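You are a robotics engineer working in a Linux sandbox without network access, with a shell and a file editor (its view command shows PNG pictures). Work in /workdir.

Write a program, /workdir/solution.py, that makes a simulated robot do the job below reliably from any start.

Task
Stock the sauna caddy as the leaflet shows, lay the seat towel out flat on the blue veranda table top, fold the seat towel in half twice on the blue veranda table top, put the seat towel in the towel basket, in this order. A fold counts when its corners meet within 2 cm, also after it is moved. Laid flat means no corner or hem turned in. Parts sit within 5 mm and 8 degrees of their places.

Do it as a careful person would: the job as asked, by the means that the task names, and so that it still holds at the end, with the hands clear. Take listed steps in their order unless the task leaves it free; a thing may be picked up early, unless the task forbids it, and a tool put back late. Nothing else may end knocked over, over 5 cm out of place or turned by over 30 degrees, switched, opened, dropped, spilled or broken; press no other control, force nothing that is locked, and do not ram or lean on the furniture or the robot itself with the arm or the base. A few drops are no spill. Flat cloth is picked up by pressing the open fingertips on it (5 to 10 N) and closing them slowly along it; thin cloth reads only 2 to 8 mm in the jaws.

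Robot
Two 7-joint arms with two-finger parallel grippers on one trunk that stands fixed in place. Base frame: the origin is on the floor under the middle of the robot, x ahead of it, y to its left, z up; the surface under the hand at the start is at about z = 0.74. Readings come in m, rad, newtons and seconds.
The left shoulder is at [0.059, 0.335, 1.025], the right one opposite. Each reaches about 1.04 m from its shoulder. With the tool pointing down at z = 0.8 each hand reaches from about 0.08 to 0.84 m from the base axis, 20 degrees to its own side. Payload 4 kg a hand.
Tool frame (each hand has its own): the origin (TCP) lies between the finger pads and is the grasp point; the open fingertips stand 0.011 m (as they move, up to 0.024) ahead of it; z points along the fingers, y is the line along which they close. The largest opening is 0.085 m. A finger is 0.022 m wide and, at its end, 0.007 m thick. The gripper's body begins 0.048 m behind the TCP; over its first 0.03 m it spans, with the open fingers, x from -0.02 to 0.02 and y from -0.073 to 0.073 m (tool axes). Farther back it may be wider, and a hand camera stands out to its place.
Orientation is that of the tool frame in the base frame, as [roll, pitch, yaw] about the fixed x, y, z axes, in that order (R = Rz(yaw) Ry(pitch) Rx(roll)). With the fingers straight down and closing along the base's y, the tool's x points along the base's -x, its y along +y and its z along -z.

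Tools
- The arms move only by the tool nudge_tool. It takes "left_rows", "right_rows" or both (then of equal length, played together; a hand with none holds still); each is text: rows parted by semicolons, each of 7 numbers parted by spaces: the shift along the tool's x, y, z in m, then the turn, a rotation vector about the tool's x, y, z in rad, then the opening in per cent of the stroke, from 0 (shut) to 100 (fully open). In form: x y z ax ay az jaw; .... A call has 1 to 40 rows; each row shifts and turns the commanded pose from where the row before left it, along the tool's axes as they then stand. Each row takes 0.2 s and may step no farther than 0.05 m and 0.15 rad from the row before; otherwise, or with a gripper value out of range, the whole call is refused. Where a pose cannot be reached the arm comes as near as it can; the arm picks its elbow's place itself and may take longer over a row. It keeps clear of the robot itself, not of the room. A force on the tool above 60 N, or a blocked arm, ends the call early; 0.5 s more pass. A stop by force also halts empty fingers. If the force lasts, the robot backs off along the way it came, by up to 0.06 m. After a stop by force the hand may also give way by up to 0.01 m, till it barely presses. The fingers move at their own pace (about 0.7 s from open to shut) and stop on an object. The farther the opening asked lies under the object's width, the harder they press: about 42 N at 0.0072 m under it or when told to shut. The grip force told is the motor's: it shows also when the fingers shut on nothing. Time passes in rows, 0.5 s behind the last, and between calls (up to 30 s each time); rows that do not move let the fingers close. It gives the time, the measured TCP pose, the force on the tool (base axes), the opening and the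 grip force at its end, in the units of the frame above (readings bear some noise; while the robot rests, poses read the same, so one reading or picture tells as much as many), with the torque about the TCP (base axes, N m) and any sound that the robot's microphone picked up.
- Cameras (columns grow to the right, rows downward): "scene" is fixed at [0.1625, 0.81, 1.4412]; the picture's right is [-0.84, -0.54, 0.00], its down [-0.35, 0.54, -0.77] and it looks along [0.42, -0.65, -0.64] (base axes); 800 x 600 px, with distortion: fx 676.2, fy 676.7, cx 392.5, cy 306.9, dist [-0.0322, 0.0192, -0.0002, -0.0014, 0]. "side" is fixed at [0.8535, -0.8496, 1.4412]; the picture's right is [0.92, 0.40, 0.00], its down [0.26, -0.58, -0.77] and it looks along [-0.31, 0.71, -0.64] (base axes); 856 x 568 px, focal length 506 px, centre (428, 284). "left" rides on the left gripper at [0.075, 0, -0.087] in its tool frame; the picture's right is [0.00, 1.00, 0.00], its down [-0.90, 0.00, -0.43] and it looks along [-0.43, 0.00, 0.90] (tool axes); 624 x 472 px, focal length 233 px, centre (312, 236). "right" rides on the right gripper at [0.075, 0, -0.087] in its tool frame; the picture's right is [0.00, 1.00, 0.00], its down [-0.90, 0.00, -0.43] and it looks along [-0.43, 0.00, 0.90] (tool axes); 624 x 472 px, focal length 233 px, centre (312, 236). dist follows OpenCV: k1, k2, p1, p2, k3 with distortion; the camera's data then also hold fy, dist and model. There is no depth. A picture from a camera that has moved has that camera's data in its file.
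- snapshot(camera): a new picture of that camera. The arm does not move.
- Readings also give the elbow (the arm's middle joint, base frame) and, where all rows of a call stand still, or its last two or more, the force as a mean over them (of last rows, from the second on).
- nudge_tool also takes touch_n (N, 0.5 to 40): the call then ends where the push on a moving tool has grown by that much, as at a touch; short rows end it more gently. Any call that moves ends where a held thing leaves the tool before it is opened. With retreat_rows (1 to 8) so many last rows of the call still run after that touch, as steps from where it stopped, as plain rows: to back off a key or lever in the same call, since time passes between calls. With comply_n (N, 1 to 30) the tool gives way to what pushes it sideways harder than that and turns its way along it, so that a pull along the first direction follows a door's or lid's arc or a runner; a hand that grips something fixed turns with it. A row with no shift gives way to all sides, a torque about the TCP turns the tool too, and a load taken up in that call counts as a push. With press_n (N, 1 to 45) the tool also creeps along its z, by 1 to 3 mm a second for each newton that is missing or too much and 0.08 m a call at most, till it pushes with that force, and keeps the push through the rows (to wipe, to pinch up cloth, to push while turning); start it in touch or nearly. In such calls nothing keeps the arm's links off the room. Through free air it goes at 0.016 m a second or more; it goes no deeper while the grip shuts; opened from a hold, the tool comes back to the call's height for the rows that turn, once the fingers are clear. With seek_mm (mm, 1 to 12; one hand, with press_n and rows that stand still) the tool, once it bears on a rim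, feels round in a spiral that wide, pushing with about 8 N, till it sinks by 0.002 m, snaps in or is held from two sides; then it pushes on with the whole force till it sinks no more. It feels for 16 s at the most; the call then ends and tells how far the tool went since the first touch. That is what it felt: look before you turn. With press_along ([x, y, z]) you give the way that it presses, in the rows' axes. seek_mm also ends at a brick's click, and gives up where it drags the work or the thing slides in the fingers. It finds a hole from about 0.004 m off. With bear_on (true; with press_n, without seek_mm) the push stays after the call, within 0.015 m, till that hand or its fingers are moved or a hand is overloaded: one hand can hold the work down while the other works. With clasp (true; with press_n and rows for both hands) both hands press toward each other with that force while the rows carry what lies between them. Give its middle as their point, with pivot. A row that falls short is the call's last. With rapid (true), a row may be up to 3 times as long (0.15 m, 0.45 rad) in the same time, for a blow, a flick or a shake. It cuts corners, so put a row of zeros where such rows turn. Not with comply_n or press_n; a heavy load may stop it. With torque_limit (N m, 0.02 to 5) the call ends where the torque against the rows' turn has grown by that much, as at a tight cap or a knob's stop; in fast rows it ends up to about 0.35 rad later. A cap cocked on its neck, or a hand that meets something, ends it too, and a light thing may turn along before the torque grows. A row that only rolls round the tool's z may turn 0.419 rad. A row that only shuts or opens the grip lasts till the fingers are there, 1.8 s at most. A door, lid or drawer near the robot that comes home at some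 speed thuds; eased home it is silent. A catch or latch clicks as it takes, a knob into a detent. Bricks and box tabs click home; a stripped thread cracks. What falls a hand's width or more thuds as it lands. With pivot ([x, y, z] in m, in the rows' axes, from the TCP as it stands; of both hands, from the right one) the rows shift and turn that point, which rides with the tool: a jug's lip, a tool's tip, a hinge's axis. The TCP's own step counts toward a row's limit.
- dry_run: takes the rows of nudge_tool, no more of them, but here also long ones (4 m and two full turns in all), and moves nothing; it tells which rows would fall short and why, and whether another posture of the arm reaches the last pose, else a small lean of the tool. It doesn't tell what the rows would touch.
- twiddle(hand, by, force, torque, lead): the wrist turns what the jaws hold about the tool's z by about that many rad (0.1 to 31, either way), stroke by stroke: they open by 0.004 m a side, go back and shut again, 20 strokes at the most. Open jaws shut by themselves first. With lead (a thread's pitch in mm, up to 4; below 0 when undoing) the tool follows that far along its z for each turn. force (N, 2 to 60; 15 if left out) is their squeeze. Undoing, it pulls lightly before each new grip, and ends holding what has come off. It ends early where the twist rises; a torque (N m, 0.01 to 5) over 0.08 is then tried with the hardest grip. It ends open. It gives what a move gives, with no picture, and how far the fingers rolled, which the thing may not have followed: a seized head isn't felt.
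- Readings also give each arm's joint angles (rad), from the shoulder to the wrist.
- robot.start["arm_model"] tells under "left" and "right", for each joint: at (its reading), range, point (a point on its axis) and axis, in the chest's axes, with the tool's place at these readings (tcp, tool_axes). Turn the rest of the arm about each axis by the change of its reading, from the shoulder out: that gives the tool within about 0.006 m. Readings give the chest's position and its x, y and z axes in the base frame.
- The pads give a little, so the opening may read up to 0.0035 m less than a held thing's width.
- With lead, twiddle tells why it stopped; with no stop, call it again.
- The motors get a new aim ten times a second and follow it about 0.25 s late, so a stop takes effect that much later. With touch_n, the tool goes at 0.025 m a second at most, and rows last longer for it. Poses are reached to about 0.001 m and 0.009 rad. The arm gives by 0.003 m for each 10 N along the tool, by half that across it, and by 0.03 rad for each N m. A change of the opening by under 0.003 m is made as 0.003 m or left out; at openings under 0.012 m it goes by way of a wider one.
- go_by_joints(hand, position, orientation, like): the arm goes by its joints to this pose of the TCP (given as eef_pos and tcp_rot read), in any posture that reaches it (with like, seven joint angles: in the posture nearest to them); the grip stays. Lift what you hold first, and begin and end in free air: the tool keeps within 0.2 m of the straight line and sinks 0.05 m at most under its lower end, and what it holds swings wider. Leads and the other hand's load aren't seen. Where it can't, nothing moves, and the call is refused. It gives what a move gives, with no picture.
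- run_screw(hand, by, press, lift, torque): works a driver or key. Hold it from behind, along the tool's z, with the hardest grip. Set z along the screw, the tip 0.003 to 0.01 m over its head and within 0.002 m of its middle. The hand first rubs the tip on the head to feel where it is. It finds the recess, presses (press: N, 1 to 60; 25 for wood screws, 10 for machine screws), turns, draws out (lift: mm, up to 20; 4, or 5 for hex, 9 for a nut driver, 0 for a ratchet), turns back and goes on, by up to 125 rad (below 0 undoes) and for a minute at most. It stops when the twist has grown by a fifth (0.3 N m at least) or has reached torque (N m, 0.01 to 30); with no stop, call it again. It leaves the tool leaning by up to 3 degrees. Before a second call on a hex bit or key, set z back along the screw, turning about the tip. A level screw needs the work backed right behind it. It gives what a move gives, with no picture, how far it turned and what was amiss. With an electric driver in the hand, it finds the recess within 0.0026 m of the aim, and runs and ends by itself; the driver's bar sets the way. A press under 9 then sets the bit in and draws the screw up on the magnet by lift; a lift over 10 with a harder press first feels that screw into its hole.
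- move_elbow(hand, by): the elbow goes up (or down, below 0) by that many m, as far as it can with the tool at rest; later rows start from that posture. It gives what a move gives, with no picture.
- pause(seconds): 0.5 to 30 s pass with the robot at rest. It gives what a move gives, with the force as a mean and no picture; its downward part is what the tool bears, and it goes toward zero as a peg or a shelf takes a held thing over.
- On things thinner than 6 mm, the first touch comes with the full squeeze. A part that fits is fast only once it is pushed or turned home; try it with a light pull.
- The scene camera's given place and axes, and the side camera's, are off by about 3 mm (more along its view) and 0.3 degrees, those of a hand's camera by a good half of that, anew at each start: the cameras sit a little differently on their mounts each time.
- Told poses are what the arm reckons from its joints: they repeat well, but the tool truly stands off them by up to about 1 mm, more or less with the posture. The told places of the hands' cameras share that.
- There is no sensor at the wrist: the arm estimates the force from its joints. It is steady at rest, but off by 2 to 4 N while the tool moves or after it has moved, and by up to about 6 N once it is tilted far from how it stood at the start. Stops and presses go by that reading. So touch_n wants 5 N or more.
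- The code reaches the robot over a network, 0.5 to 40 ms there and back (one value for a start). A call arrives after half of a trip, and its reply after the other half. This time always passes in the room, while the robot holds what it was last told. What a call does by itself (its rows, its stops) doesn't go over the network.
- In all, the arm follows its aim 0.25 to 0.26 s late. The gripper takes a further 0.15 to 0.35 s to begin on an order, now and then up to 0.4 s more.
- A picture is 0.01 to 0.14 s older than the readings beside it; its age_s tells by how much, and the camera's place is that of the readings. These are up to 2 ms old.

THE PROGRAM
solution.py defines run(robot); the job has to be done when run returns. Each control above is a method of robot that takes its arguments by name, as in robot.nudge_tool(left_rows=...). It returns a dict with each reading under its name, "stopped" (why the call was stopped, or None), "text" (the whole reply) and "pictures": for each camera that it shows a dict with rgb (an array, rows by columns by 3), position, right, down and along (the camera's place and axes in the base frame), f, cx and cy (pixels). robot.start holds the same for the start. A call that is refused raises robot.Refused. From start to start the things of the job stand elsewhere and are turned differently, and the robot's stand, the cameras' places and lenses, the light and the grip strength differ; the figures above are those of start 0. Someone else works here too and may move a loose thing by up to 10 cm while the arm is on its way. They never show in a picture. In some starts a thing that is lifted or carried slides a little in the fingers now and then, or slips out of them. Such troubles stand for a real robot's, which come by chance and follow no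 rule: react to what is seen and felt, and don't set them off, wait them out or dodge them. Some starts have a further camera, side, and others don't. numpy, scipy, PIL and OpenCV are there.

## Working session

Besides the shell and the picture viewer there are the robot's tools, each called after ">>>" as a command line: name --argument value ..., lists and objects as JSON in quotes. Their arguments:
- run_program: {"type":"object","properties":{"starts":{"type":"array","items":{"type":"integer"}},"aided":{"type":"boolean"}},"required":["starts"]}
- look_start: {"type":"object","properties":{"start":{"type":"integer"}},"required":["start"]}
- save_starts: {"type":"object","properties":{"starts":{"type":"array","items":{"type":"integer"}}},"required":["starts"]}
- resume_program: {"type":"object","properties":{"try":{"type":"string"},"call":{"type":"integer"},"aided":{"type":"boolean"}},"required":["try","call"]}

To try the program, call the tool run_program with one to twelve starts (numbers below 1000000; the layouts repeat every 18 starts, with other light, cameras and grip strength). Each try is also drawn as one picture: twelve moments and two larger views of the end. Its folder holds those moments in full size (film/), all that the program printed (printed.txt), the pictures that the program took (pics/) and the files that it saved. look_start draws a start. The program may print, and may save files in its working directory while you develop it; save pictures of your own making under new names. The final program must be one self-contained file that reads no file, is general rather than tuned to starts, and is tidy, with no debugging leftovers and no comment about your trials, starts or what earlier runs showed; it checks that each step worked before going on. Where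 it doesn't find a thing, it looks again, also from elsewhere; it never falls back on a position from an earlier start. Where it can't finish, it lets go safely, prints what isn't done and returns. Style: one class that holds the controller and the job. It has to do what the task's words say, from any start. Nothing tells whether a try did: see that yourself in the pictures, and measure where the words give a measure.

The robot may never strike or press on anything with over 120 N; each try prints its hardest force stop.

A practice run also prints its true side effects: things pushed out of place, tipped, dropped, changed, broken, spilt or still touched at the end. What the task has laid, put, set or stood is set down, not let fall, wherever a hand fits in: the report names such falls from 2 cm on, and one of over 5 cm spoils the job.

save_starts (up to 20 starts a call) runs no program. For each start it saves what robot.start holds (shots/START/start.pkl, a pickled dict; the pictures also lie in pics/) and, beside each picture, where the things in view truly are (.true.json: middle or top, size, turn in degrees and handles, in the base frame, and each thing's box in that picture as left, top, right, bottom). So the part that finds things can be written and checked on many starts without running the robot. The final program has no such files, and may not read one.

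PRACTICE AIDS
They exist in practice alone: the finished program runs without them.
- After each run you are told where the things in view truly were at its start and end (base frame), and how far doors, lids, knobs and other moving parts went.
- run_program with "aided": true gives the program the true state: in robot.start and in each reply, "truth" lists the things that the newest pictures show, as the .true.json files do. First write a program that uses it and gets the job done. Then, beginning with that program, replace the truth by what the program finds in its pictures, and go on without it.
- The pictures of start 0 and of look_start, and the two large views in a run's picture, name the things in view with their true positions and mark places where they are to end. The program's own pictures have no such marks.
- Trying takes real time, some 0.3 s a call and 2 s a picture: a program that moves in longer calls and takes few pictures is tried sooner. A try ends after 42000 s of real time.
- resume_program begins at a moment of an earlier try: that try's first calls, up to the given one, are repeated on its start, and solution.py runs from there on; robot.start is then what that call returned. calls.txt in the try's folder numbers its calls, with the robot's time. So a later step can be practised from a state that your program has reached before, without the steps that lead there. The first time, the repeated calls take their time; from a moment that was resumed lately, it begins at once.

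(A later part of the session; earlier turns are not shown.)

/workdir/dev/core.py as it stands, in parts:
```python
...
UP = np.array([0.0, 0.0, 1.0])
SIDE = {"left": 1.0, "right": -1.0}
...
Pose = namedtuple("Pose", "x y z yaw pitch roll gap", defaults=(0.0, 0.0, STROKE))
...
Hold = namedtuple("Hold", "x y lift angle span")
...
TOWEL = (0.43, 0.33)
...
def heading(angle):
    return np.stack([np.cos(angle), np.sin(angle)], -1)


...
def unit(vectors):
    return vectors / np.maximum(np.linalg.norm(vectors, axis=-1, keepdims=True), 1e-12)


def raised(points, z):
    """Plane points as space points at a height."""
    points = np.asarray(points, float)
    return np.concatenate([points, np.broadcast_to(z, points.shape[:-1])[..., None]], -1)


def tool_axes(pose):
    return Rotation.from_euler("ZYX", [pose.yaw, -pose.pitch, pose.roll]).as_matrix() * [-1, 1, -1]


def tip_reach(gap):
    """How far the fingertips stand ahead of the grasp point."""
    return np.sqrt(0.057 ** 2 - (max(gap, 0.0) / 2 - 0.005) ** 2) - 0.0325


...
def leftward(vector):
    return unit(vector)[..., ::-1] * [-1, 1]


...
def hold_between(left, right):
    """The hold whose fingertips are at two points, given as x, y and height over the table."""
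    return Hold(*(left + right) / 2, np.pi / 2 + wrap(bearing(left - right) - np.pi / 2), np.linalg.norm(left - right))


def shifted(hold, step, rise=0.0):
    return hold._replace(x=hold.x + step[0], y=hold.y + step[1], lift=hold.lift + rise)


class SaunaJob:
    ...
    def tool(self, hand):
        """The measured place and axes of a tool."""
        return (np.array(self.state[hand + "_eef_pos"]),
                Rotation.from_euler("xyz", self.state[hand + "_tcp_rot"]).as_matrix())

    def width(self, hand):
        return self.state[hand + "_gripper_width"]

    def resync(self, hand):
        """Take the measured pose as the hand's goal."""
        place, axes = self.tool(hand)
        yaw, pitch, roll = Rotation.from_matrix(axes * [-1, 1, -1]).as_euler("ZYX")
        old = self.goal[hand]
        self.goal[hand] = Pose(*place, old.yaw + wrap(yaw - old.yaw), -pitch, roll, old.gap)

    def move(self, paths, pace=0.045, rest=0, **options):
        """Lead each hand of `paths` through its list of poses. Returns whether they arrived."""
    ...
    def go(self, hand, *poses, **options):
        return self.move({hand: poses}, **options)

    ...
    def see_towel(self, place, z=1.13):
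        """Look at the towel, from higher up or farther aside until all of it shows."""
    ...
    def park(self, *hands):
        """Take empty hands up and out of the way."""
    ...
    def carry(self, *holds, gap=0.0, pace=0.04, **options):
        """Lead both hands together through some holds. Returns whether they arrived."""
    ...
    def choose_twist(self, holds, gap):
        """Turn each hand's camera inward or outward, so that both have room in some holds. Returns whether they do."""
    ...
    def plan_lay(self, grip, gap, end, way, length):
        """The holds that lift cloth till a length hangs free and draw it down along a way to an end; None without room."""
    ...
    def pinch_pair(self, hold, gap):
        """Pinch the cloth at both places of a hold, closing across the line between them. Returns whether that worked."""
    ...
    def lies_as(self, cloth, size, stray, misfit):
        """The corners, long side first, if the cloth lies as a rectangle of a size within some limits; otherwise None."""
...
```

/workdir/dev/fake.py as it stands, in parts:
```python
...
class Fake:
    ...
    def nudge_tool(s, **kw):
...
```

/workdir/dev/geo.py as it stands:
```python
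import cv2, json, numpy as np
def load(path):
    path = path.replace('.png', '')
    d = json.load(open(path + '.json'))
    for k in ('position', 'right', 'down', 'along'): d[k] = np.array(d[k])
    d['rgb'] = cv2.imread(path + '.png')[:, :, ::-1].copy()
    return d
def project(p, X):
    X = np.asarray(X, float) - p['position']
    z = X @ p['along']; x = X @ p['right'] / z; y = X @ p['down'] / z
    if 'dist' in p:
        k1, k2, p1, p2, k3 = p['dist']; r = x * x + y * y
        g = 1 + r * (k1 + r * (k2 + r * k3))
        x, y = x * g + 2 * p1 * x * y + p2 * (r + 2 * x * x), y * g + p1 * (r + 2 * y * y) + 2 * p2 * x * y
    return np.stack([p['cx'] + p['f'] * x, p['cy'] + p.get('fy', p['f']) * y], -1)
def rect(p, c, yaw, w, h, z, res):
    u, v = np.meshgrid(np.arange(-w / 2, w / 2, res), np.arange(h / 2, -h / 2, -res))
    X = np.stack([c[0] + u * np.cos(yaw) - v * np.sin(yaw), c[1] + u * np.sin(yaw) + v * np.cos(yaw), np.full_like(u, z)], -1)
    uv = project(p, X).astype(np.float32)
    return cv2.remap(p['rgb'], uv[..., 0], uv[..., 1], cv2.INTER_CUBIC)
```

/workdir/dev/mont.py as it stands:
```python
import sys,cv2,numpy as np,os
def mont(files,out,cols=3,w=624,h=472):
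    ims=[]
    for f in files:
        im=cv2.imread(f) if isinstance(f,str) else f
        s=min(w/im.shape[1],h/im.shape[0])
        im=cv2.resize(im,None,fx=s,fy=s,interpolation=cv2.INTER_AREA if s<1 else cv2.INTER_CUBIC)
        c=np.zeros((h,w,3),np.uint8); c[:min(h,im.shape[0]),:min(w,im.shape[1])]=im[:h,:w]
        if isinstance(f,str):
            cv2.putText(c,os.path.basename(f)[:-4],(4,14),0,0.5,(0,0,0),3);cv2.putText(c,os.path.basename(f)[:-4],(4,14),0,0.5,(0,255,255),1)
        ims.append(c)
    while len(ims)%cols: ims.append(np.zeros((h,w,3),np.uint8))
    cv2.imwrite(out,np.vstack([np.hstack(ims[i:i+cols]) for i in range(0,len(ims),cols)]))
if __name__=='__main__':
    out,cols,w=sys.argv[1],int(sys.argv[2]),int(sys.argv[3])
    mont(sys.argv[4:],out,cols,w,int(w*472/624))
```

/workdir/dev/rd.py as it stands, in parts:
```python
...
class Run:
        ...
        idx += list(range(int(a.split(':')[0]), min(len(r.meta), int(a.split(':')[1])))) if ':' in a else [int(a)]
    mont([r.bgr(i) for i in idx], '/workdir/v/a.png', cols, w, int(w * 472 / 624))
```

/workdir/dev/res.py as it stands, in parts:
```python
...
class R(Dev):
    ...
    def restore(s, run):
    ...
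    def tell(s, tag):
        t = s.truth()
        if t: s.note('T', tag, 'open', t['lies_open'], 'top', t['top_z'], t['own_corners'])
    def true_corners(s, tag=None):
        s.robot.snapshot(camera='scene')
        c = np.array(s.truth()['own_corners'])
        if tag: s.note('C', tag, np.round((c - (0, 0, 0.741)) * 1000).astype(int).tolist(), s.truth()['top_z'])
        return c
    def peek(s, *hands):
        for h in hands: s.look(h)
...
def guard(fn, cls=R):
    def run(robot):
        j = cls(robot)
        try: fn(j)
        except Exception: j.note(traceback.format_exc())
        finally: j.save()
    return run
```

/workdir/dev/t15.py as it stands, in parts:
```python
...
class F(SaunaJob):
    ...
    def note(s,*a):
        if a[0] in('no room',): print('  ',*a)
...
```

```bash
cd /workdir; cat > dev/ir4.py <<'EOF'
from res import *
def counter():
    f = '/workdir/dev/count.txt'; k = int(open(f).read()); open(f, 'w').write(str(k + 1)); return k
def squeeze(j, poses, final, depth=0.0035, roll=0.0, begin=0.03):
    """press and close to a final gap; optionally roll about the leading tip"""
    closing = {}
    for hand, pose in poses.items():
        j.go(hand, pose._replace(z=pose.z - 0.006), touch_n=6)
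        level = j.tool(hand)[0][2] - depth
        gaps = np.linspace(pose.gap, final, 2 + int((pose.gap - final) / 0.0055))
        sag = np.array([tip_reach(g) for g in gaps]); levels = level + 0.85 * np.r_[0, sag[:-1] - sag[0]]
        path = []
        for k, (z, gap) in enumerate(zip(levels, gaps)):
            phi = roll * np.clip((begin - gap) / (begin - 0.012), 0, 1) * np.sign(np.cos(pose.yaw))
            p = pose._replace(x=pose.x + 0.001 * (k % 2), z=z, gap=gap); q = p._replace(roll=phi)
            tip = np.array(p[:3]) + tip_reach(gap) * tool_axes(p)[:, 2] + UP * (gap / 2 + 0.007) * abs(np.sin(phi))
            path.append(Pose(*(tip - tip_reach(gap) * tool_axes(q)[:, 2]), *q[3:]))
        closing[hand] = path
    j.move(closing, rest=3)
    j.note('squeeze', final, [(j.width(h), j.state[h + '_ft_force'][2]) for h in poses])
    return {h: p[-1] for h, p in closing.items()}
def main(j):
    j.restore('012_start11'); k = counter(); name, gap, extra, roll = VARIANTS[k % len(VARIANTS)]
    j.note('VAR', name, gap, extra, roll)
    corners = j.lies_as(j.see_towel(j.site, 1.05), (TOWEL[1], TOWEL[0] / 2), 0.03, 0.04)
    near, far = sorted(((corners[0] + corners[1]) / 2, (corners[2] + corners[3]) / 2), key=lambda end: end[0])
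    inset = 0.014 * unit(far - near); grip = hold_between(*raised([near + inset, far - inset], 0.0)); way = heading(-np.pi / 2)
    length = TOWEL[1] / 2 - (gap + extra) / 2 + 0.008
    holds = j.plan_lay(grip, gap, Hold(*(j.site + length / 2 * way), 0.008, np.pi, grip.span), way, length)
    def pinch(poses, press=True):
        if extra:
            last = squeeze(j, poses, gap - extra); j.peek('right')
            j.move({h: [p._replace(z=p.z + 0.012), p._replace(z=p.z + 0.012, gap=gap)] for h, p in last.items()}, rest=3); j.peek('right')
            j.move({h: [p._replace(z=p.z + 0.008)] for h, p in poses.items()})
        last = squeeze(j, poses, 0.0, roll=roll); j.peek('right')
        j.move({h: [p._replace(z=p.z + rise) for rise in np.geomspace(0.0015, 0.02, 9)] for h, p in last.items()}, rest=1)
        j.note('eased', [j.width(h) for h in poses]); j.peek(*SIDE)
        return True
    j.pinch = pinch
    j.pinch_pair(holds[0], gap)
    j.carry(j.hold._replace(lift=0.05), *holds[1:3], rest=5); j.true_corners('hung'); j.note([j.width(h) for h in SIDE])
    j.carry(*holds[3:-1], pace=0.025); j.peek('right'); j.true_corners('down')
    j.carry(j.hold, gap=0.02, rest=3); j.peek('right')
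    j.carry(j.hold._replace(lift=0.04), gap=0.02, rest=1)
    j.carry(j.hold, gap=0.07, rest=5); j.peek(*SIDE); j.true_corners('open')
    j.carry(j.hold._replace(lift=0.15), gap=0.07); j.park(*SIDE)
    j.lies_as(j.see_towel(j.site, 1.0), np.array(TOWEL) / 2, 0.03, 0.04); j.tell('quarter')
VARIANTS = [('tall', 0.085, 0.03, 0.0), ('roll', 0.062, 0.0, 0.55)]
run = guard(main)
EOF
echo 0 > dev/count.txt
cat > solution.py <<'EOF'
import sys; sys.path.insert(0, '/workdir/dev')
from ir4 import run
EOF
cat > dev/zoom.py <<'EOF'
"""zoom.py cols width run[:i,j] ... : close-ups between the fingertips (all peeks by default)"""
from rd import *
ims=[]
for a in sys.argv[3:]:
    d,_,idx=a.partition(':'); r=Run(d)
    for i in [int(i) for i in idx.split(',')] if idx else [i for i,m in enumerate(r.meta) if m['by']=='peek']:
        im=cv2.imread(r.files[i])[195:365,202:422]; im=cv2.resize(im,None,fx=2,fy=2,interpolation=cv2.INTER_CUBIC); im=np.clip(255*(im/255)**0.7,0,255).astype(np.uint8)
        cv2.putText(im,'%s v%d %s %.1f'%(os.path.basename(r.d).replace('start','s'),i,r.meta[i]['hand'][0],1000*r.meta[i]['gap']),(2,18),0,0.65,(0,255,255),2); ims.append(im)
w=int(sys.argv[2]); mont(ims,'/workdir/v/a.png',int(sys.argv[1]),w,int(w*170/220))
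EOF
```

```text
(no output)
```

>>> resume_program --try "015_start11" --call 245 --aided true

```text
start 11: the program ran to its end; ended at 484 s after 36 calls; force stops 0; side effects: none; picture: runs/016_start11/film.png
truly, at the start (base frame, m): sauna caddy middle [0.518, 0.431, 0.751], turned -89.0 degrees; brown scent bottle middle [0.473, 0.252, 0.785], turned -10.0 degrees; green scent bottle middle [0.456, 0.054, 0.785], turned 76.0 degrees; grey scent bottle middle [0.583, 0.138, 0.785], turned 20.0 degrees; foot balm pot middle [0.299, 0.191, 0.766], turned 135.0 degrees; round yellow soap middle [0.364, 0.019, 0.758], turned -65.0 degrees; round bath brush middle [0.482, 0.181, 0.773], turned -59.0 degrees; berry cordial can middle [0.591, 0.212, 0.786], turned 46.0 degrees; berry cordial can middle [0.641, -0.006, 0.786], turned 26.0 degrees; seat towel middle [0.446, -0.115, 0.759], its own corners [[0.456, -0.01, 0.741], [0.511, -0.158, 0.741], [0.392, -0.23, 0.742], [0.347, -0.063, 0.756]], 27% lying open; blue veranda table top top [0.62, -0.05, 0.74], turned -90.0 degrees; towel basket top [0.538, -0.43, 0.745], turned -114.0 degrees; towel basket middle [0.538, -0.43, 0.76], turned -114.0 degrees; sauna caddy leaflet middle [0.83, 0.223, 0.873], turned -95.0 degrees
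truly, at the end (base frame, m): sauna caddy middle [0.518, 0.431, 0.751], turned -89.0 degrees; brown scent bottle middle [0.561, 0.468, 0.793], turned -92.0 degrees; green scent bottle middle [0.563, 0.397, 0.793], turned 136.0 degrees; grey scent bottle middle [0.483, 0.466, 0.793], turned 19.0 degrees; foot balm pot middle [0.484, 0.395, 0.774], turned 135.0 degrees; round yellow soap middle [0.405, 0.463, 0.766], turned -65.0 degrees; round bath brush middle [0.407, 0.393, 0.781], turned -59.0 degrees; berry cordial can middle [0.639, 0.399, 0.794], turned 39.0 degrees; berry cordial can middle [0.637, 0.47, 0.794], turned 25.0 degrees; seat towel middle [0.488, 0.003, 0.744], its own corners [[0.594, 0.084, 0.752], [0.582, 0.099, 0.741], [0.595, 0.077, 0.743], [0.6, 0.055, 0.741]], 26% lying open; blue veranda table top top [0.62, -0.05, 0.74], turned -90.0 degrees; towel basket top [0.538, -0.43, 0.745], turned -114.0 degrees; towel basket middle [0.538, -0.43, 0.76], turned -114.0 degrees; sauna caddy leaflet middle [0.83, 0.223, 0.873], turned -95.0 degrees
```

>>> resume_program --try "015_start11" --call 245 --aided true

```text
start 11: the program ran to its end; ended at 479 s after 29 calls; force stops 0; side effects: none; picture: runs/017_start11/film.png
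truly, at the start (base frame, m): sauna caddy middle [0.518, 0.431, 0.751], turned -89.0 degrees; brown scent bottle middle [0.473, 0.252, 0.785], turned -10.0 degrees; green scent bottle middle [0.456, 0.054, 0.785], turned 76.0 degrees; grey scent bottle middle [0.583, 0.138, 0.785], turned 20.0 degrees; foot balm pot middle [0.299, 0.191, 0.766], turned 135.0 degrees; round yellow soap middle [0.364, 0.019, 0.758], turned -65.0 degrees; round bath brush middle [0.482, 0.181, 0.773], turned -59.0 degrees; berry cordial can middle [0.591, 0.212, 0.786], turned 46.0 degrees; berry cordial can middle [0.641, -0.006, 0.786], turned 26.0 degrees; seat towel middle [0.446, -0.115, 0.759], its own corners [[0.456, -0.01, 0.741], [0.511, -0.158, 0.741], [0.392, -0.23, 0.742], [0.347, -0.063, 0.756]], 27% lying open; blue veranda table top top [0.62, -0.05, 0.74], turned -90.0 degrees; towel basket top [0.538, -0.43, 0.745], turned -114.0 degrees; towel basket middle [0.538, -0.43, 0.76], turned -114.0 degrees; sauna caddy leaflet middle [0.83, 0.223, 0.873], turned -95.0 degrees
truly, at the end (base frame, m): sauna caddy middle [0.518, 0.431, 0.751], turned -89.0 degrees; brown scent bottle middle [0.561, 0.468, 0.793], turned -92.0 degrees; green scent bottle middle [0.563, 0.397, 0.793], turned 136.0 degrees; grey scent bottle middle [0.483, 0.466, 0.793], turned 19.0 degrees; foot balm pot middle [0.484, 0.395, 0.774], turned 135.0 degrees; round yellow soap middle [0.405, 0.463, 0.766], turned -65.0 degrees; round bath brush middle [0.407, 0.393, 0.781], turned -59.0 degrees; berry cordial can middle [0.639, 0.399, 0.794], turned 39.0 degrees; berry cordial can middle [0.637, 0.47, 0.794], turned 25.0 degrees; seat towel middle [0.447, 0.036, 0.751], its own corners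 [[0.596, 0.093, 0.751], [0.424, 0.15, 0.741], [0.403, -0.009, 0.741], [0.567, 0.06, 0.741]], 31% lying open; blue veranda table top top [0.62, -0.05, 0.74], turned -90.0 degrees; towel basket top [0.538, -0.43, 0.745], turned -114.0 degrees; towel basket middle [0.538, -0.43, 0.76], turned -114.0 degrees; sauna caddy leaflet middle [0.83, 0.223, 0.873], turned -95.0 degrees
```

```bash
cd /workdir; for r in 016 017; do tail -n +6 runs/${r}_start11/log.txt | cut -c1-200; done; python dev/zoom.py 5 330 016_start11 017_start11
```

```text
[0 v-1 t429 r0] VAR tall 0.085 0.03 0.0
[2 v0 t430 r1] sheet [ 9. -0.  5.  3.] stray 4.8 area 1.037
[9 v0 t452 r47] squeeze 0.05500000000000001 [(0.0544, 11.2), (0.0554, 5.9)]
[16 v2 t462 r98] squeeze 0.0 [(0.0101, 9.8), (0.0065, 5.1)]
[18 v3 t465 r116] eased [0.004, 0.0043]
[22 v5 t468 r139] C hung [[594, 128, 52], [578, 116, 36], [586, 124, 49], [591, 111, 53]] 0.957
[22 v5 t468 r139] [0.004, 0.0043]
[25 v6 t471 r161] C down [[596, 85, 11], [582, 99, 1], [596, 77, 2], [600, 55, 0]] 0.797
[32 v9 t475 r181] C open [[594, 84, 11], [582, 99, 0], [595, 77, 2], [600, 55, 0]] 0.764
[36 v10 t484 r189] sheet [ 8. 25.  1.  1.] stray 13.6 area 1.111
[36 v10 t484 r189] T quarter open 0.26 top 0.764 [[0.594, 0.084, 0.752], [0.582, 0.099, 0.741], [0.595, 0.077, 0.743], [0.6, 0.055, 0.741]]
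[0 v-1 t429 r0] VAR roll 0.062 0.0 0.55
[2 v0 t430 r2] sheet [ 8. -0.  5.  3.] stray 4.7 area 1.037
[9 v0 t454 r53] squeeze 0.0 [(0.0112, 10.6), (0.0115, 11.9)]
[11 v1 t456 r70] eased [0.0112, 0.0115]
[15 v3 t460 r90] C hung [[597, 130, 59], [432, 159, 0], [401, 21, 0], [586, 126, 40]] 0.952
[15 v3 t460 r90] [0.0112, 0.0119]
[18 v4 t463 r109] C down [[596, 92, 12], [424, 150, 0], [404, -10, 0], [567, 59, 0]] 0.79
[25 v7 t468 r124] C open [[596, 93, 10], [424, 150, 0], [403, -9, 0], [567, 60, 0]] 0.786
[29 v8 t479 r134] sheet [ -6. -13.  99.  74.] stray 51.5 area 1.3
[29 v8 t479 r134] T quarter open 0.31 top 0.786 [[0.596, 0.093, 0.751], [0.424, 0.15, 0.741], [0.403, -0.009, 0.741], [0.567, 0.06, 0.741]]
```

View /workdir/v/a.png

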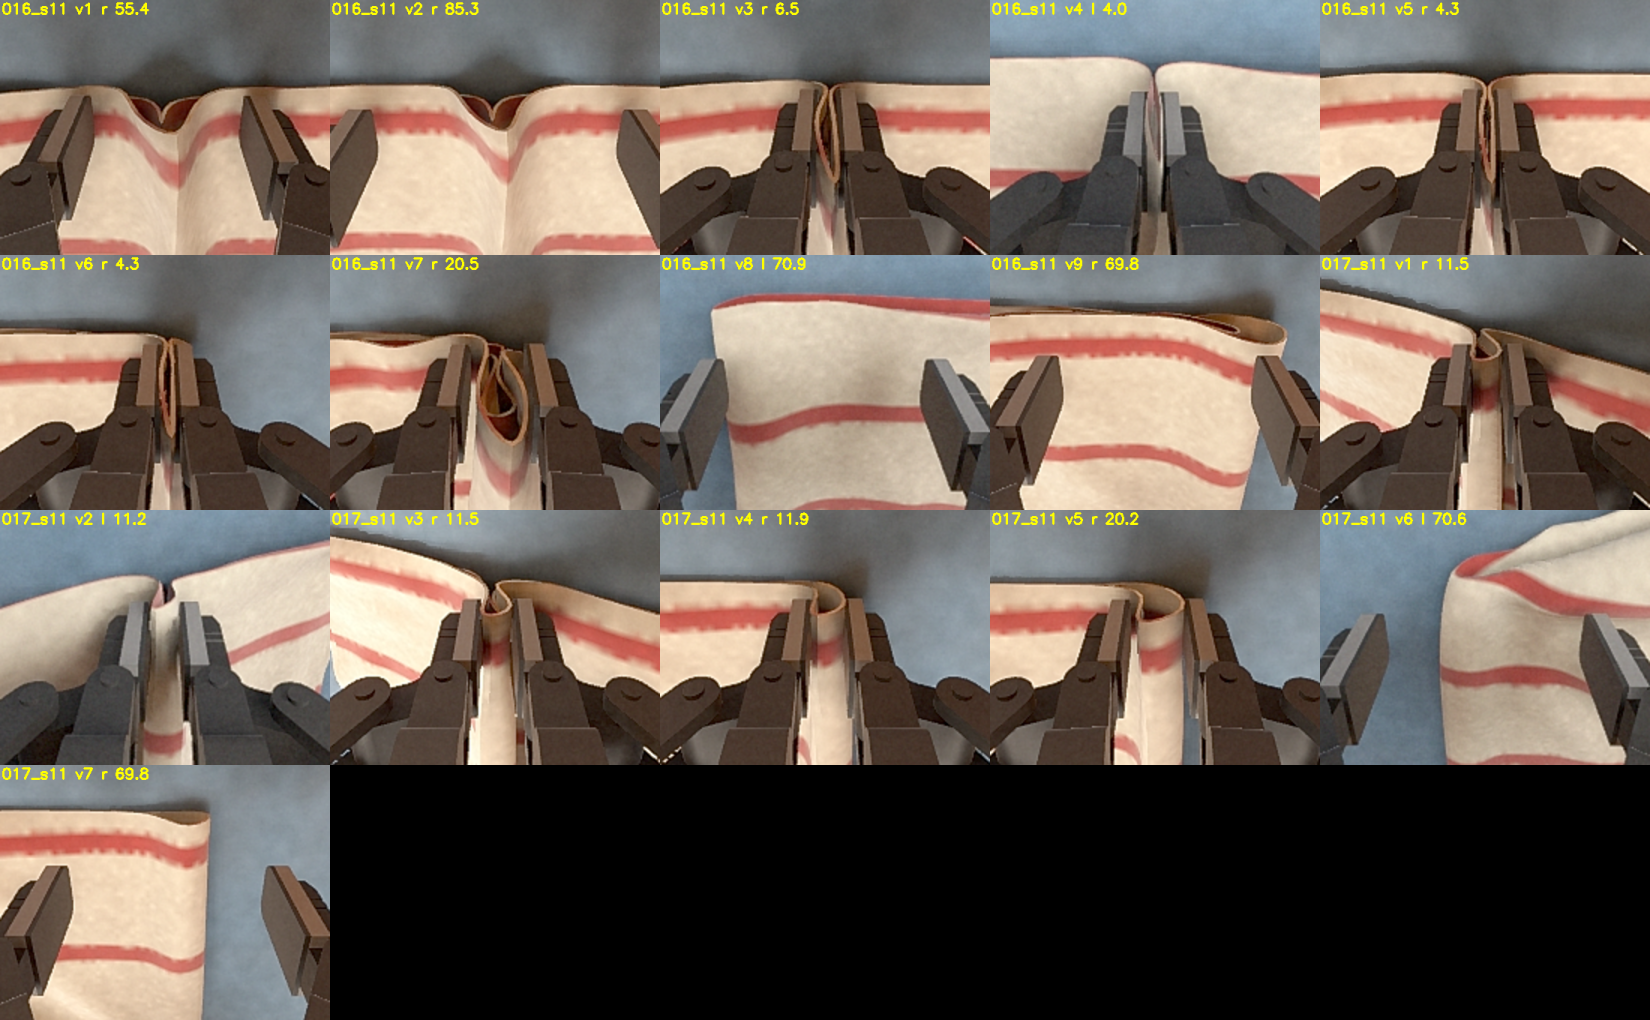

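```bash
cd /workdir
cat > dev/ir4.py <<'EOF'
from res import *
def counter():
    f = '/workdir/dev/count.txt'; k = int(open(f).read()); open(f, 'w').write(str(k + 1)); return k
def squeeze(j, poses, final, depth=0.0035, drift=(0.0, 0.0), touch=True):
    """press and close to a final gap"""
    closing = {}
    for hand, pose in poses.items():
        if touch: j.go(hand, pose._replace(z=pose.z - 0.008), touch_n=6)
        level = j.tool(hand)[0][2] - depth if touch else pose.z
        gaps = np.linspace(pose.gap, final, 2 + int((pose.gap - final) / 0.0055))
        sag = np.array([tip_reach(g) for g in gaps]); levels = level + 0.85 * np.r_[0, sag[:-1] - sag[0]]
        shut = np.r_[0, pose.gap - gaps[:-1]]
        closing[hand] = [pose._replace(x=pose.x + 0.001 * (k % 2) + drift[0] * d, y=pose.y + drift[1] * d, z=z, gap=gap) for k, (z, gap, d) in enumerate(zip(levels, gaps, shut))]
    j.move(closing, rest=3)
    j.note('squeeze', round(final, 3), [(j.width(h), j.state[h + '_ft_force'][2]) for h in poses])
    return {h: p[-1] for h, p in closing.items()}
def ease(j, last, top=0.02):
    j.move({h: [p._replace(z=p.z + rise) for rise in np.geomspace(0.0015, top, 9)] for h, p in last.items()}, rest=1)
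    j.note('eased', [j.width(h) for h in last])
def fold2(j, gap, extra, drag, off):
    corners = j.lies_as(j.see_towel(j.site, 1.05), (TOWEL[1], TOWEL[0] / 2), 0.03, 0.04)
    near, far = sorted(((corners[0] + corners[1]) / 2, (corners[2] + corners[3]) / 2), key=lambda end: end[0]); way = heading(-np.pi / 2)
    inset = 0.014 * unit(far - near); grip = shifted(hold_between(*raised([near + inset, far - inset], 0.0)), off * way)
    length = TOWEL[1] / 2 - (gap + extra) / 2 + 0.008
    holds = j.plan_lay(grip, gap, Hold(*(j.site + (length / 2 - drag) * way), 0.008, np.pi, grip.span), way, length)
    def pinch(poses, press=True):
        if extra:
            last = squeeze(j, poses, gap - extra); j.true_corners('g1')
            j.move({h: [p._replace(z=p.z + 0.012), p._replace(z=p.z + 0.012, gap=gap)] for h, p in last.items()}, rest=3)
            j.move({h: [p._replace(z=p.z + 0.008)] for h, p in poses.items()})
        last = squeeze(j, poses, 0.0); j.peek('right'); j.true_corners('g2')
        ease(j, last); j.peek('right'); j.true_corners('eased')
        return True
    j.pinch = pinch
    j.pinch_pair(holds[0], gap)
    j.carry(j.hold._replace(lift=0.05), *holds[1:3], rest=5); j.true_corners('hung'); j.note([j.width(h) for h in SIDE])
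    j.carry(*holds[3:-2], shifted(holds[-2], drag * way, 0.006), pace=0.025); j.true_corners('down')
    j.carry(shifted(j.hold, 0.03 * way, 0.0), gap=0.036, rest=3); j.peek('right')
    j.carry(j.hold._replace(lift=0.15), gap=0.036); j.park(*SIDE)
def regrip(j, d, tilt):
    corners = j.lies_as(j.see_towel(j.site, 1.0), np.array(TOWEL) / 2, 0.03, 0.04); j.tell('quarter'); j.true_corners('quarter')
    if corners is None: return
    near, far = sorted(sorted(corners, key=lambda c: c[1])[:2], key=lambda c: c[0]); along = unit(far - near); inward = leftward(along)
    gap = d + 0.012; mid = (d - 0.012) / 2 * inward
    grip = hold_between(*raised([near + 0.014 * along + mid, far - 0.014 * along + mid], 0.0))
    j.choose_twist([grip], gap)
    def pinch(poses, press=True):
        tilted = {}
        for h, p in poses.items():
            q = p._replace(roll=tilt * np.sign(np.cos(p.yaw))); shift = tip_reach(gap) * (tool_axes(p)[:, 2] - tool_axes(q)[:, 2])
            tilted[h] = Pose(*(q[:3] + shift + 0.003 * UP), *q[3:])
        j.move({h: [p._replace(z=p.z + 0.02)] for h, p in tilted.items()}); j.peek('right')
        last = squeeze(j, tilted, d / 2, drift=inward / 2); j.peek('right')
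        last = squeeze(j, last, 0.0, drift=inward / 2, touch=False); j.peek(*SIDE); j.true_corners('p2')
        ease(j, last); j.peek('right'); j.true_corners('eased')
        return True
    j.pinch = pinch
    j.pinch_pair(grip, gap); j.goal = {h: p._replace(roll=0.0) for h, p in j.goal.items()}
    j.hold = shifted(j.hold, gap / 2 * inward)
    j.carry(shifted(j.hold, 0.1 * inward, 0.17), rest=5); j.true_corners('hung'); j.note([j.width(h) for h in SIDE])
    j.carry(j.hold._replace(lift=0.13), shifted(j.hold, -0.13 * inward)._replace(lift=0.016), shifted(j.hold, -0.17 * inward)._replace(lift=0.012), pace=0.025); j.true_corners('down')
    j.carry(shifted(j.hold, -0.03 * inward), gap=0.036, rest=3); j.peek('right')
    j.carry(j.hold._replace(lift=0.15), gap=0.036); j.park(*SIDE)
    j.lies_as(j.see_towel(j.site, 1.0), np.array(TOWEL) / 2, 0.03, 0.04); j.tell('quarter'); j.true_corners('again')
def main(j):
    j.restore('012_start11'); k = counter(); f, g = VARIANTS[k % len(VARIANTS)]
    j.note('VAR', f, g)
    fold2(j, *f); regrip(j, *g)
VARIANTS = [((0.085, 0.0, 0.04, 0.0), (0.05, 0.07)), ((0.085, 0.025, 0.04, 0.0), (0.068, 0.05))]
run = guard(main)
EOF
echo 0 > dev/count.txt
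```

```text
(no output)
```

>>> resume_program --try "015_start11" --call 245 --aided true

```text
start 11: the program ran to its end; ended at 524 s after 53 calls; force stops 0; side effects: none; picture: runs/018_start11/film.png
truly, at the start (base frame, m): sauna caddy middle [0.518, 0.431, 0.751], turned -89.0 degrees; brown scent bottle middle [0.473, 0.252, 0.785], turned -10.0 degrees; green scent bottle middle [0.456, 0.054, 0.785], turned 76.0 degrees; grey scent bottle middle [0.583, 0.138, 0.785], turned 20.0 degrees; foot balm pot middle [0.299, 0.191, 0.766], turned 135.0 degrees; round yellow soap middle [0.364, 0.019, 0.758], turned -65.0 degrees; round bath brush middle [0.482, 0.181, 0.773], turned -59.0 degrees; berry cordial can middle [0.591, 0.212, 0.786], turned 46.0 degrees; berry cordial can middle [0.641, -0.006, 0.786], turned 26.0 degrees; seat towel middle [0.446, -0.115, 0.759], its own corners [[0.456, -0.01, 0.741], [0.511, -0.158, 0.741], [0.392, -0.23, 0.742], [0.347, -0.063, 0.756]], 27% lying open; blue veranda table top top [0.62, -0.05, 0.74], turned -90.0 degrees; towel basket top [0.538, -0.43, 0.745], turned -114.0 degrees; towel basket middle [0.538, -0.43, 0.76], turned -114.0 degrees; sauna caddy leaflet middle [0.83, 0.223, 0.873], turned -95.0 degrees
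truly, at the end (base frame, m): sauna caddy middle [0.518, 0.431, 0.751], turned -89.0 degrees; brown scent bottle middle [0.561, 0.468, 0.793], turned -92.0 degrees; green scent bottle middle [0.563, 0.397, 0.793], turned 136.0 degrees; grey scent bottle middle [0.483, 0.466, 0.793], turned 19.0 degrees; foot balm pot middle [0.484, 0.395, 0.774], turned 135.0 degrees; round yellow soap middle [0.405, 0.463, 0.766], turned -65.0 degrees; round bath brush middle [0.407, 0.393, 0.781], turned -59.0 degrees; berry cordial can middle [0.639, 0.399, 0.794], turned 39.0 degrees; berry cordial can middle [0.637, 0.47, 0.794], turned 25.0 degrees; seat towel middle [0.483, -0.09, 0.744], its own corners [[0.584, -0.006, 0.754], [0.56, -0.01, 0.741], [0.583, -0.01, 0.744], [0.581, -0.017, 0.741]], 27% lying open; blue veranda table top top [0.62, -0.05, 0.74], turned -90.0 degrees; towel basket top [0.538, -0.43, 0.745], turned -114.0 degrees; towel basket middle [0.538, -0.43, 0.76], turned -114.0 degrees; sauna caddy leaflet middle [0.83, 0.223, 0.873], turned -95.0 degrees
```

>>> resume_program --try "015_start11" --call 245 --aided true

```text
start 11: the program ran to its end; ended at 529 s after 59 calls; force stops 0; side effects: none; picture: runs/019_start11/film.png
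truly, at the start (base frame, m): sauna caddy middle [0.518, 0.431, 0.751], turned -89.0 degrees; brown scent bottle middle [0.473, 0.252, 0.785], turned -10.0 degrees; green scent bottle middle [0.456, 0.054, 0.785], turned 76.0 degrees; grey scent bottle middle [0.583, 0.138, 0.785], turned 20.0 degrees; foot balm pot middle [0.299, 0.191, 0.766], turned 135.0 degrees; round yellow soap middle [0.364, 0.019, 0.758], turned -65.0 degrees; round bath brush middle [0.482, 0.181, 0.773], turned -59.0 degrees; berry cordial can middle [0.591, 0.212, 0.786], turned 46.0 degrees; berry cordial can middle [0.641, -0.006, 0.786], turned 26.0 degrees; seat towel middle [0.446, -0.115, 0.759], its own corners [[0.456, -0.01, 0.741], [0.511, -0.158, 0.741], [0.392, -0.23, 0.742], [0.347, -0.063, 0.756]], 27% lying open; blue veranda table top top [0.62, -0.05, 0.74], turned -90.0 degrees; towel basket top [0.538, -0.43, 0.745], turned -114.0 degrees; towel basket middle [0.538, -0.43, 0.76], turned -114.0 degrees; sauna caddy leaflet middle [0.83, 0.223, 0.873], turned -95.0 degrees
truly, at the end (base frame, m): sauna caddy middle [0.518, 0.431, 0.751], turned -89.0 degrees; brown scent bottle middle [0.561, 0.468, 0.793], turned -92.0 degrees; green scent bottle middle [0.563, 0.397, 0.793], turned 136.0 degrees; grey scent bottle middle [0.483, 0.466, 0.793], turned 19.0 degrees; foot balm pot middle [0.484, 0.395, 0.774], turned 135.0 degrees; round yellow soap middle [0.405, 0.463, 0.766], turned -65.0 degrees; round bath brush middle [0.407, 0.393, 0.781], turned -59.0 degrees; berry cordial can middle [0.639, 0.399, 0.794], turned 39.0 degrees; berry cordial can middle [0.637, 0.47, 0.794], turned 25.0 degrees; seat towel middle [0.485, -0.113, 0.746], its own corners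 [[0.596, -0.043, 0.746], [0.584, -0.025, 0.746], [0.585, -0.026, 0.742], [0.592, -0.078, 0.741]], 26% lying open; blue veranda table top top [0.62, -0.05, 0.74], turned -90.0 degrees; towel basket top [0.538, -0.43, 0.745], turned -114.0 degrees; towel basket middle [0.538, -0.43, 0.76], turned -114.0 degrees; sauna caddy leaflet middle [0.83, 0.223, 0.873], turned -95.0 degrees
```

```bash
cd /workdir; for r in 018 019; do tail -n +6 runs/${r}_start11/log.txt | grep -v " T " | cut -c1-200; done; python dev/zoom.py 5 330 018_start11 019_start11
```

```text
[0 v-1 t429 r0] VAR (0.085, 0.0, 0.04, 0.0) (0.05, 0.07)
[2 v0 t430 r1] sheet [ 8. -0.  5.  3.] stray 4.7 area 1.037
[9 v0 t455 r63] squeeze 0.0 [(0.0047, 8.7), (0.0047, 6.2)]
[11 v1 t455 r65] C g2 [[577, 161, 9], [569, 163, 0], [580, -105, 0], [580, -106, 2]] 0.773
[12 v1 t458 r85] eased [0.004, 0.0047]
[14 v2 t458 r86] C eased [[580, 160, 8], [572, 164, 0], [574, -106, 0], [574, -108, 3]] 0.784
[16 v2 t461 r108] C hung [[597, 175, 51], [589, 163, 33], [585, 164, 50], [591, 153, 51]] 0.956
[16 v2 t461 r108] [0.004, 0.0047]
[18 v2 t465 r135] C down [[595, 95, 8], [587, 112, 1], [591, 84, 2], [595, 72, 0]] 0.786
[24 v4 t477 r154] sheet [ 7. 28.  2.  8.] stray 9.6 area 1.146
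[25 v4 t477 r155] C quarter [[588, 80, 9], [579, 97, 1], [585, 71, 1], [589, 59, 0]] 0.762
[34 v5 t500 r201] squeeze 0.025 [(0.0241, 6.3), (0.0238, 6.9)]
[36 v6 t502 r221] squeeze 0.0 [(0.0068, 12.6), (0.0112, 14.2)]
[39 v8 t502 r225] C p2 [[589, 80, 9], [579, 96, 1], [586, 70, 2], [591, 58, 0]] 0.771
[40 v8 t505 r249] eased [0.005, 0.005]
[42 v9 t505 r250] C eased [[584, 87, 10], [576, 105, 0], [582, 80, 2], [587, 67, 0]] 0.778
[44 v9 t508 r268] C hung [[576, 79, 53], [570, 71, 34], [575, 70, 53], [574, 64, 52]] 0.959
[44 v9 t508 r268] [0.005, 0.0043]
[46 v9 t511 r287] C down [[581, 20, 14], [558, 17, 0], [580, 16, 4], [580, 8, 0]] 0.782
[52 v11 t524 r311] sheet [ 1. 26.  7. 13.] stray 20.3 area 1.134
[53 v11 t524 r312] C again [[584, -6, 13], [560, -10, 0], [583, -10, 3], [581, -17, 0]] 0.763
[0 v-1 t429 r0] VAR (0.085, 0.025, 0.04, 0.0) (0.068, 0.05)
[2 v0 t430 r2] sheet [ 8. -0.  5.  3.] stray 4.7 area 1.037
[9 v0 t452 r44] squeeze 0.06 [(0.0619, 9.0), (0.0612, 7.4)]
[10 v0 t452 r46] C g1 [[582, 178, 6], [576, 177, 0], [580, -124, 0], [581, -129, 2]] 0.767
[15 v0 t462 r95] squeeze 0.0 [(0.0065, 9.0), (0.0058, 6.4)]
[17 v1 t462 r97] C g2 [[580, 144, 10], [571, 149, 0], [576, -97, 0], [577, -92, 4]] 0.789
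[18 v1 t465 r115] eased [0.0061, 0.005]
[20 v2 t465 r117] C eased [[581, 141, 9], [571, 149, 0], [570, -100, 0], [572, -93, 4]] 0.801
[22 v2 t468 r138] C hung [[598, 163, 55], [585, 158, 37], [583, 157, 36], [592, 150, 53]] 0.958
[22 v2 t468 r138] [0.0061, 0.005]
[24 v2 t471 r156] C down [[597, 83, 8], [584, 99, 4], [588, 93, 1], [598, 57, 0]] 0.802
[30 v4 t483 r178] sheet [ 7. 27.  1.  4.] stray 10.4 area 1.129
[31 v4 t483 r178] C quarter [[595, 57, 9], [583, 74, 4], [587, 68, 1], [597, 33, 0]] 0.769
[40 v5 t507 r231] squeeze 0.034 [(0.0338, 9.0), (0.0248, 9.2)]
[42 v6 t510 r255] squeeze 0.0 [(0.0076, 16.8), (0.0076, 18.8)]
[45 v8 t510 r258] C p2 [[597, 52, 7], [586, 67, 4], [590, 62, 0], [600, 27, 0]] 0.777
[46 v8 t513 r282] eased [0.0068, 0.0068]
[48 v9 t513 r286] C eased [[602, 50, 8], [591, 67, 4], [595, 62, 1], [603, 26, 0]] 0.778
[50 v9 t516 r309] C hung [[594, 63, 83], [579, 56, 66], [579, 55, 64], [590, 31, 99]] 0.962
[50 v9 t516 r309] [0.0068, 0.0068]
[52 v9 t518 r336] C down [[597, -16, 4], [584, 1, 5], [586, 0, 1], [593, -51, 0]] 0.786
[58 v11 t529 r358] sheet [ 2. 19.  4. -2.] stray 9.4 area 1.076
[59 v11 t529 r359] C again [[596, -43, 5], [584, -25, 5], [585, -26, 1], [592, -78, 0]] 0.767
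```

View /workdir/v/a.png

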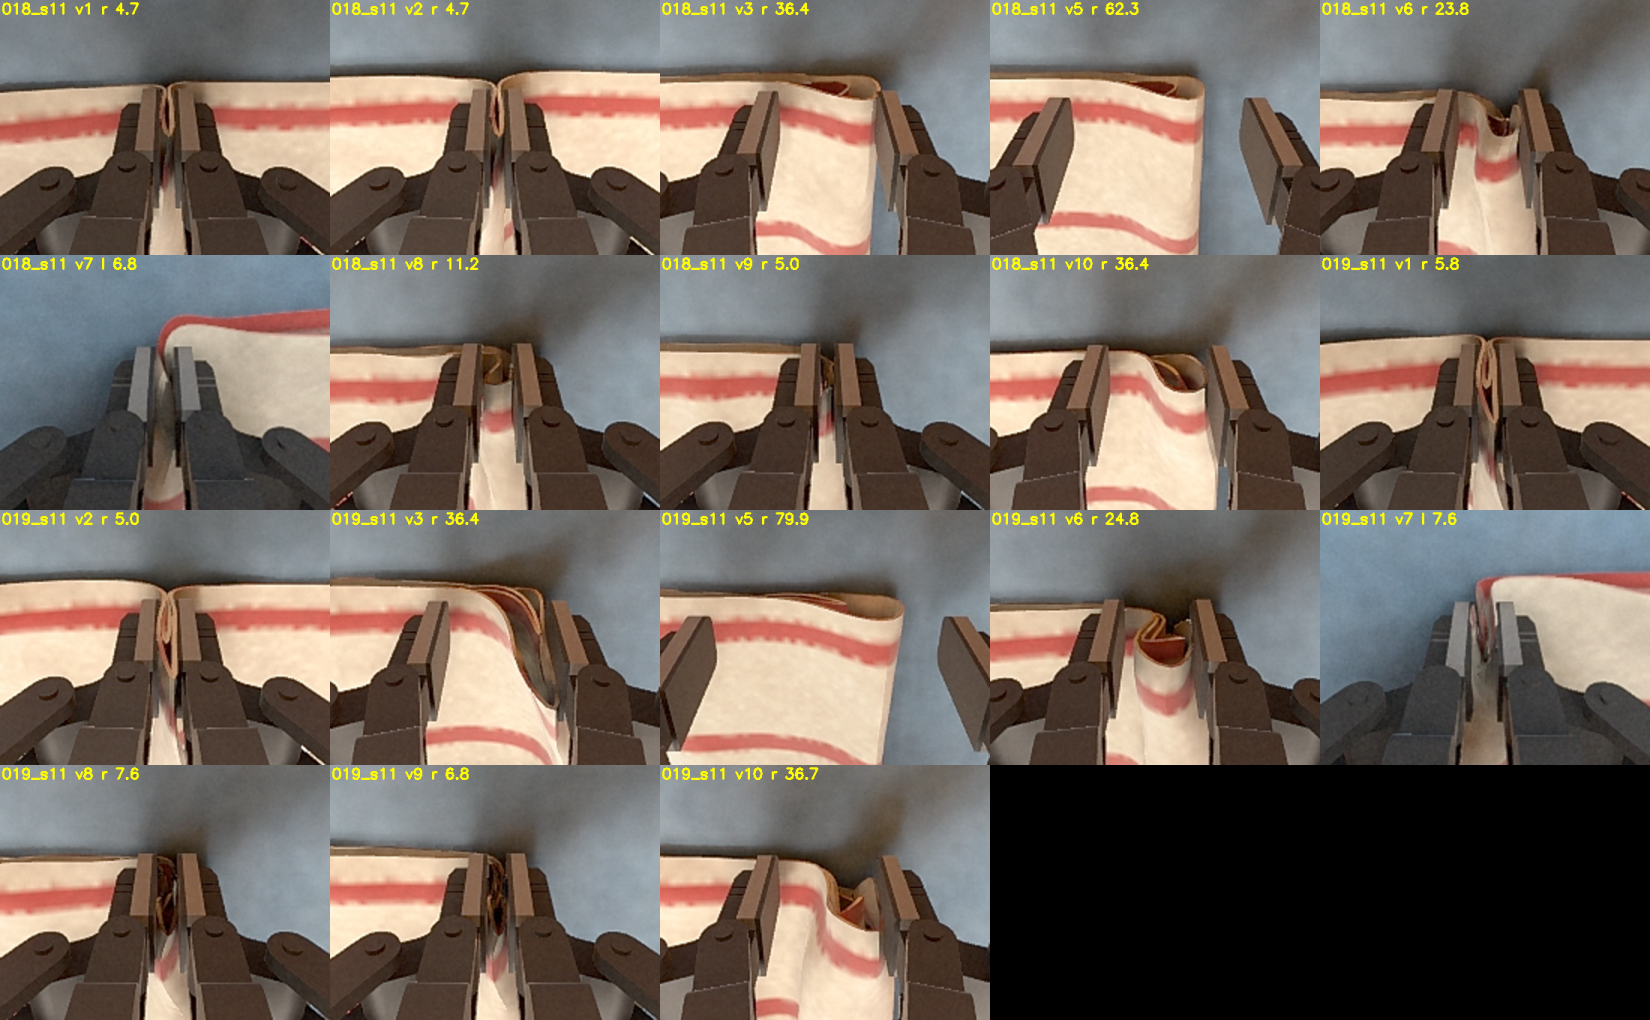

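```bash
cd /workdir
python - <<'EOF'
p='/workdir/dev/ir4.py'; s=open(p).read()
a=s.index('def fold2(')
open('/workdir/dev/ex.py','w').write(s[:a])
EOF
cat > dev/ir5.py <<'EOF'
from ex import *
def edge_pinch(j, near, far, d, tilt, inset=0.014, beyond=0.012):
    """both hands; the inner finger stays pinned d inside the edge near-far (cloth on its left)"""
    along = unit(far - near); inward = leftward(along); gap = d + beyond; mid = (d - beyond) / 2 * inward
    grip = hold_between(*raised([near + inset * along + mid, far - inset * along + mid], 0.0))
    j.choose_twist([grip], gap)
    def pinch(poses, press=True):
        tilted = {}
        for h, p in poses.items():
            q = p._replace(roll=tilt * np.sign(np.cos(p.yaw))); shift = tip_reach(gap) * (tool_axes(p)[:, 2] - tool_axes(q)[:, 2])
            tilted[h] = Pose(*(q[:3] + shift + 0.002 * UP), *q[3:])
        j.move({h: [p._replace(z=p.z + 0.02)] for h, p in tilted.items()})
        last = squeeze(j, tilted, 0.0, drift=inward / 2); j.peek('right')
        ease(j, last); j.peek(*SIDE); j.true_corners('eased')
        return True
    j.pinch = pinch
    j.pinch_pair(grip, gap); j.goal = {h: p._replace(roll=0.0) for h, p in j.goal.items()}
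    j.hold = shifted(j.hold, gap / 2 * inward)
    return inward
def classic(j, d):
    c = j.lies_as(j.see_towel(j.site, 1.05), (TOWEL[1], TOWEL[0] / 2), 0.03, 0.04)
    c = sorted(c, key=lambda p: p[1]); near, far = sorted(c[:2], key=lambda p: p[0]); near2, far2 = sorted(c[2:], key=lambda p: p[0])
    inward = edge_pinch(j, near, far, d, 0.06)
    along = unit(far2 - near2); end = hold_between(*raised([near2 + 0.014 * along - d * inward, far2 - 0.014 * along - d * inward], 0.008))._replace(span=j.hold.span)
    begin = np.array(j.hold._replace(lift=0.008)); r = np.linalg.norm(end[:2] - begin[:2]) / 2
    j.carry(*[shifted(Hold(*(begin + (1 - np.cos(a)) / 2 * (end - begin))), (0, 0), 0.7 * r * np.sin(a)) for a in np.linspace(0.4, np.pi, 14)], pace=0.025)
    j.true_corners('down'); j.peek('right')
    j.carry(shifted(j.hold, 0.018 * inward), gap=0.036, rest=3); j.peek('right'); j.true_corners('open')
    j.carry(shifted(j.hold, (d + 0.015) * inward), gap=0.036, pace=0.015); j.true_corners('skim')
    j.carry(j.hold._replace(lift=0.15), gap=0.036); j.peek('right'); j.park(*SIDE)
def middle(j, gap, press):
    corners = j.lies_as(j.see_towel(j.site, 1.05), (TOWEL[1], TOWEL[0] / 2), 0.03, 0.04)
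    near, far = sorted(((corners[0] + corners[1]) / 2, (corners[2] + corners[3]) / 2), key=lambda end: end[0]); way = heading(-np.pi / 2)
    inset = 0.014 * unit(far - near); grip = hold_between(*raised([near + inset, far - inset], 0.0))
    length = TOWEL[1] / 2 - 0.4 * gap
    end = Hold(*(j.site + length / 2 * way), 0.008, np.pi, grip.span); j.choose_twist([grip, end], gap)
    def pinch(poses, press_=True, **k):
        for hand, pose in poses.items(): j.go(hand, pose._replace(z=pose.z - 0.008), touch_n=6)
        gaps = np.linspace(gap, 0, 2 + int(gap / 0.008))[1:]
        j.state = j.robot.nudge_tool(**{h + '_rows': '; '.join(f'{0.001 * (-1) ** k} 0 0 0 0 0 {100 * g / STROKE:.1f}' for k, g in enumerate(np.r_[gaps, 0, 0])) for h in poses}, press_n=press)
        j.note('pressed', [(j.width(h), j.state[h + '_ft_force'][2]) for h in poses])
        for h in poses: j.resync(h); j.goal[h] = j.goal[h]._replace(gap=0.0)
        j.true_corners('g2'); ease(j, dict(j.goal)); j.peek('right')
        return True
    j.pinch = lambda poses, press=True: pinch(poses)
    j.pinch_pair(grip, gap)
    high = shifted(end, -(length + 0.06) * way, length + 0.03)
    j.carry(j.hold._replace(lift=0.05), j.hold._replace(lift=high.lift), high, rest=5); j.true_corners('hung'); j.peek('right')
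    j.carry(high._replace(lift=length + 0.01), shifted(end, -length * way, length - 0.025), pace=0.02); j.true_corners('brush')
    j.carry(shifted(end, -0.02 * way, 0.015), end, pace=0.025); j.true_corners('down'); j.peek('right')
    j.carry(shifted(j.hold, 0.025 * way, 0.0), gap=0.036, rest=3)
    j.carry(j.hold._replace(lift=0.15), gap=0.036); j.park(*SIDE)
def main(j):
    j.restore('012_start11'); k = counter(); f, *args = VARIANTS[k % len(VARIANTS)]
    j.note('VAR', f.__name__, args); f(j, *args)
    j.lies_as(j.see_towel(j.site, 1.0), np.array(TOWEL) / 2, 0.03, 0.04); j.tell('quarter'); j.true_corners('quarter')
VARIANTS = [(classic, 0.03), (classic, 0.05), (middle, 0.07, 8)]
run = guard(main)
EOF
echo 0 > dev/count.txt
cat > solution.py <<'EOF'
import sys; sys.path.insert(0, '/workdir/dev')
from ir5 import run
EOF
ls runs | tail -3
```

```text
017_start11
018_start11
019_start11
```

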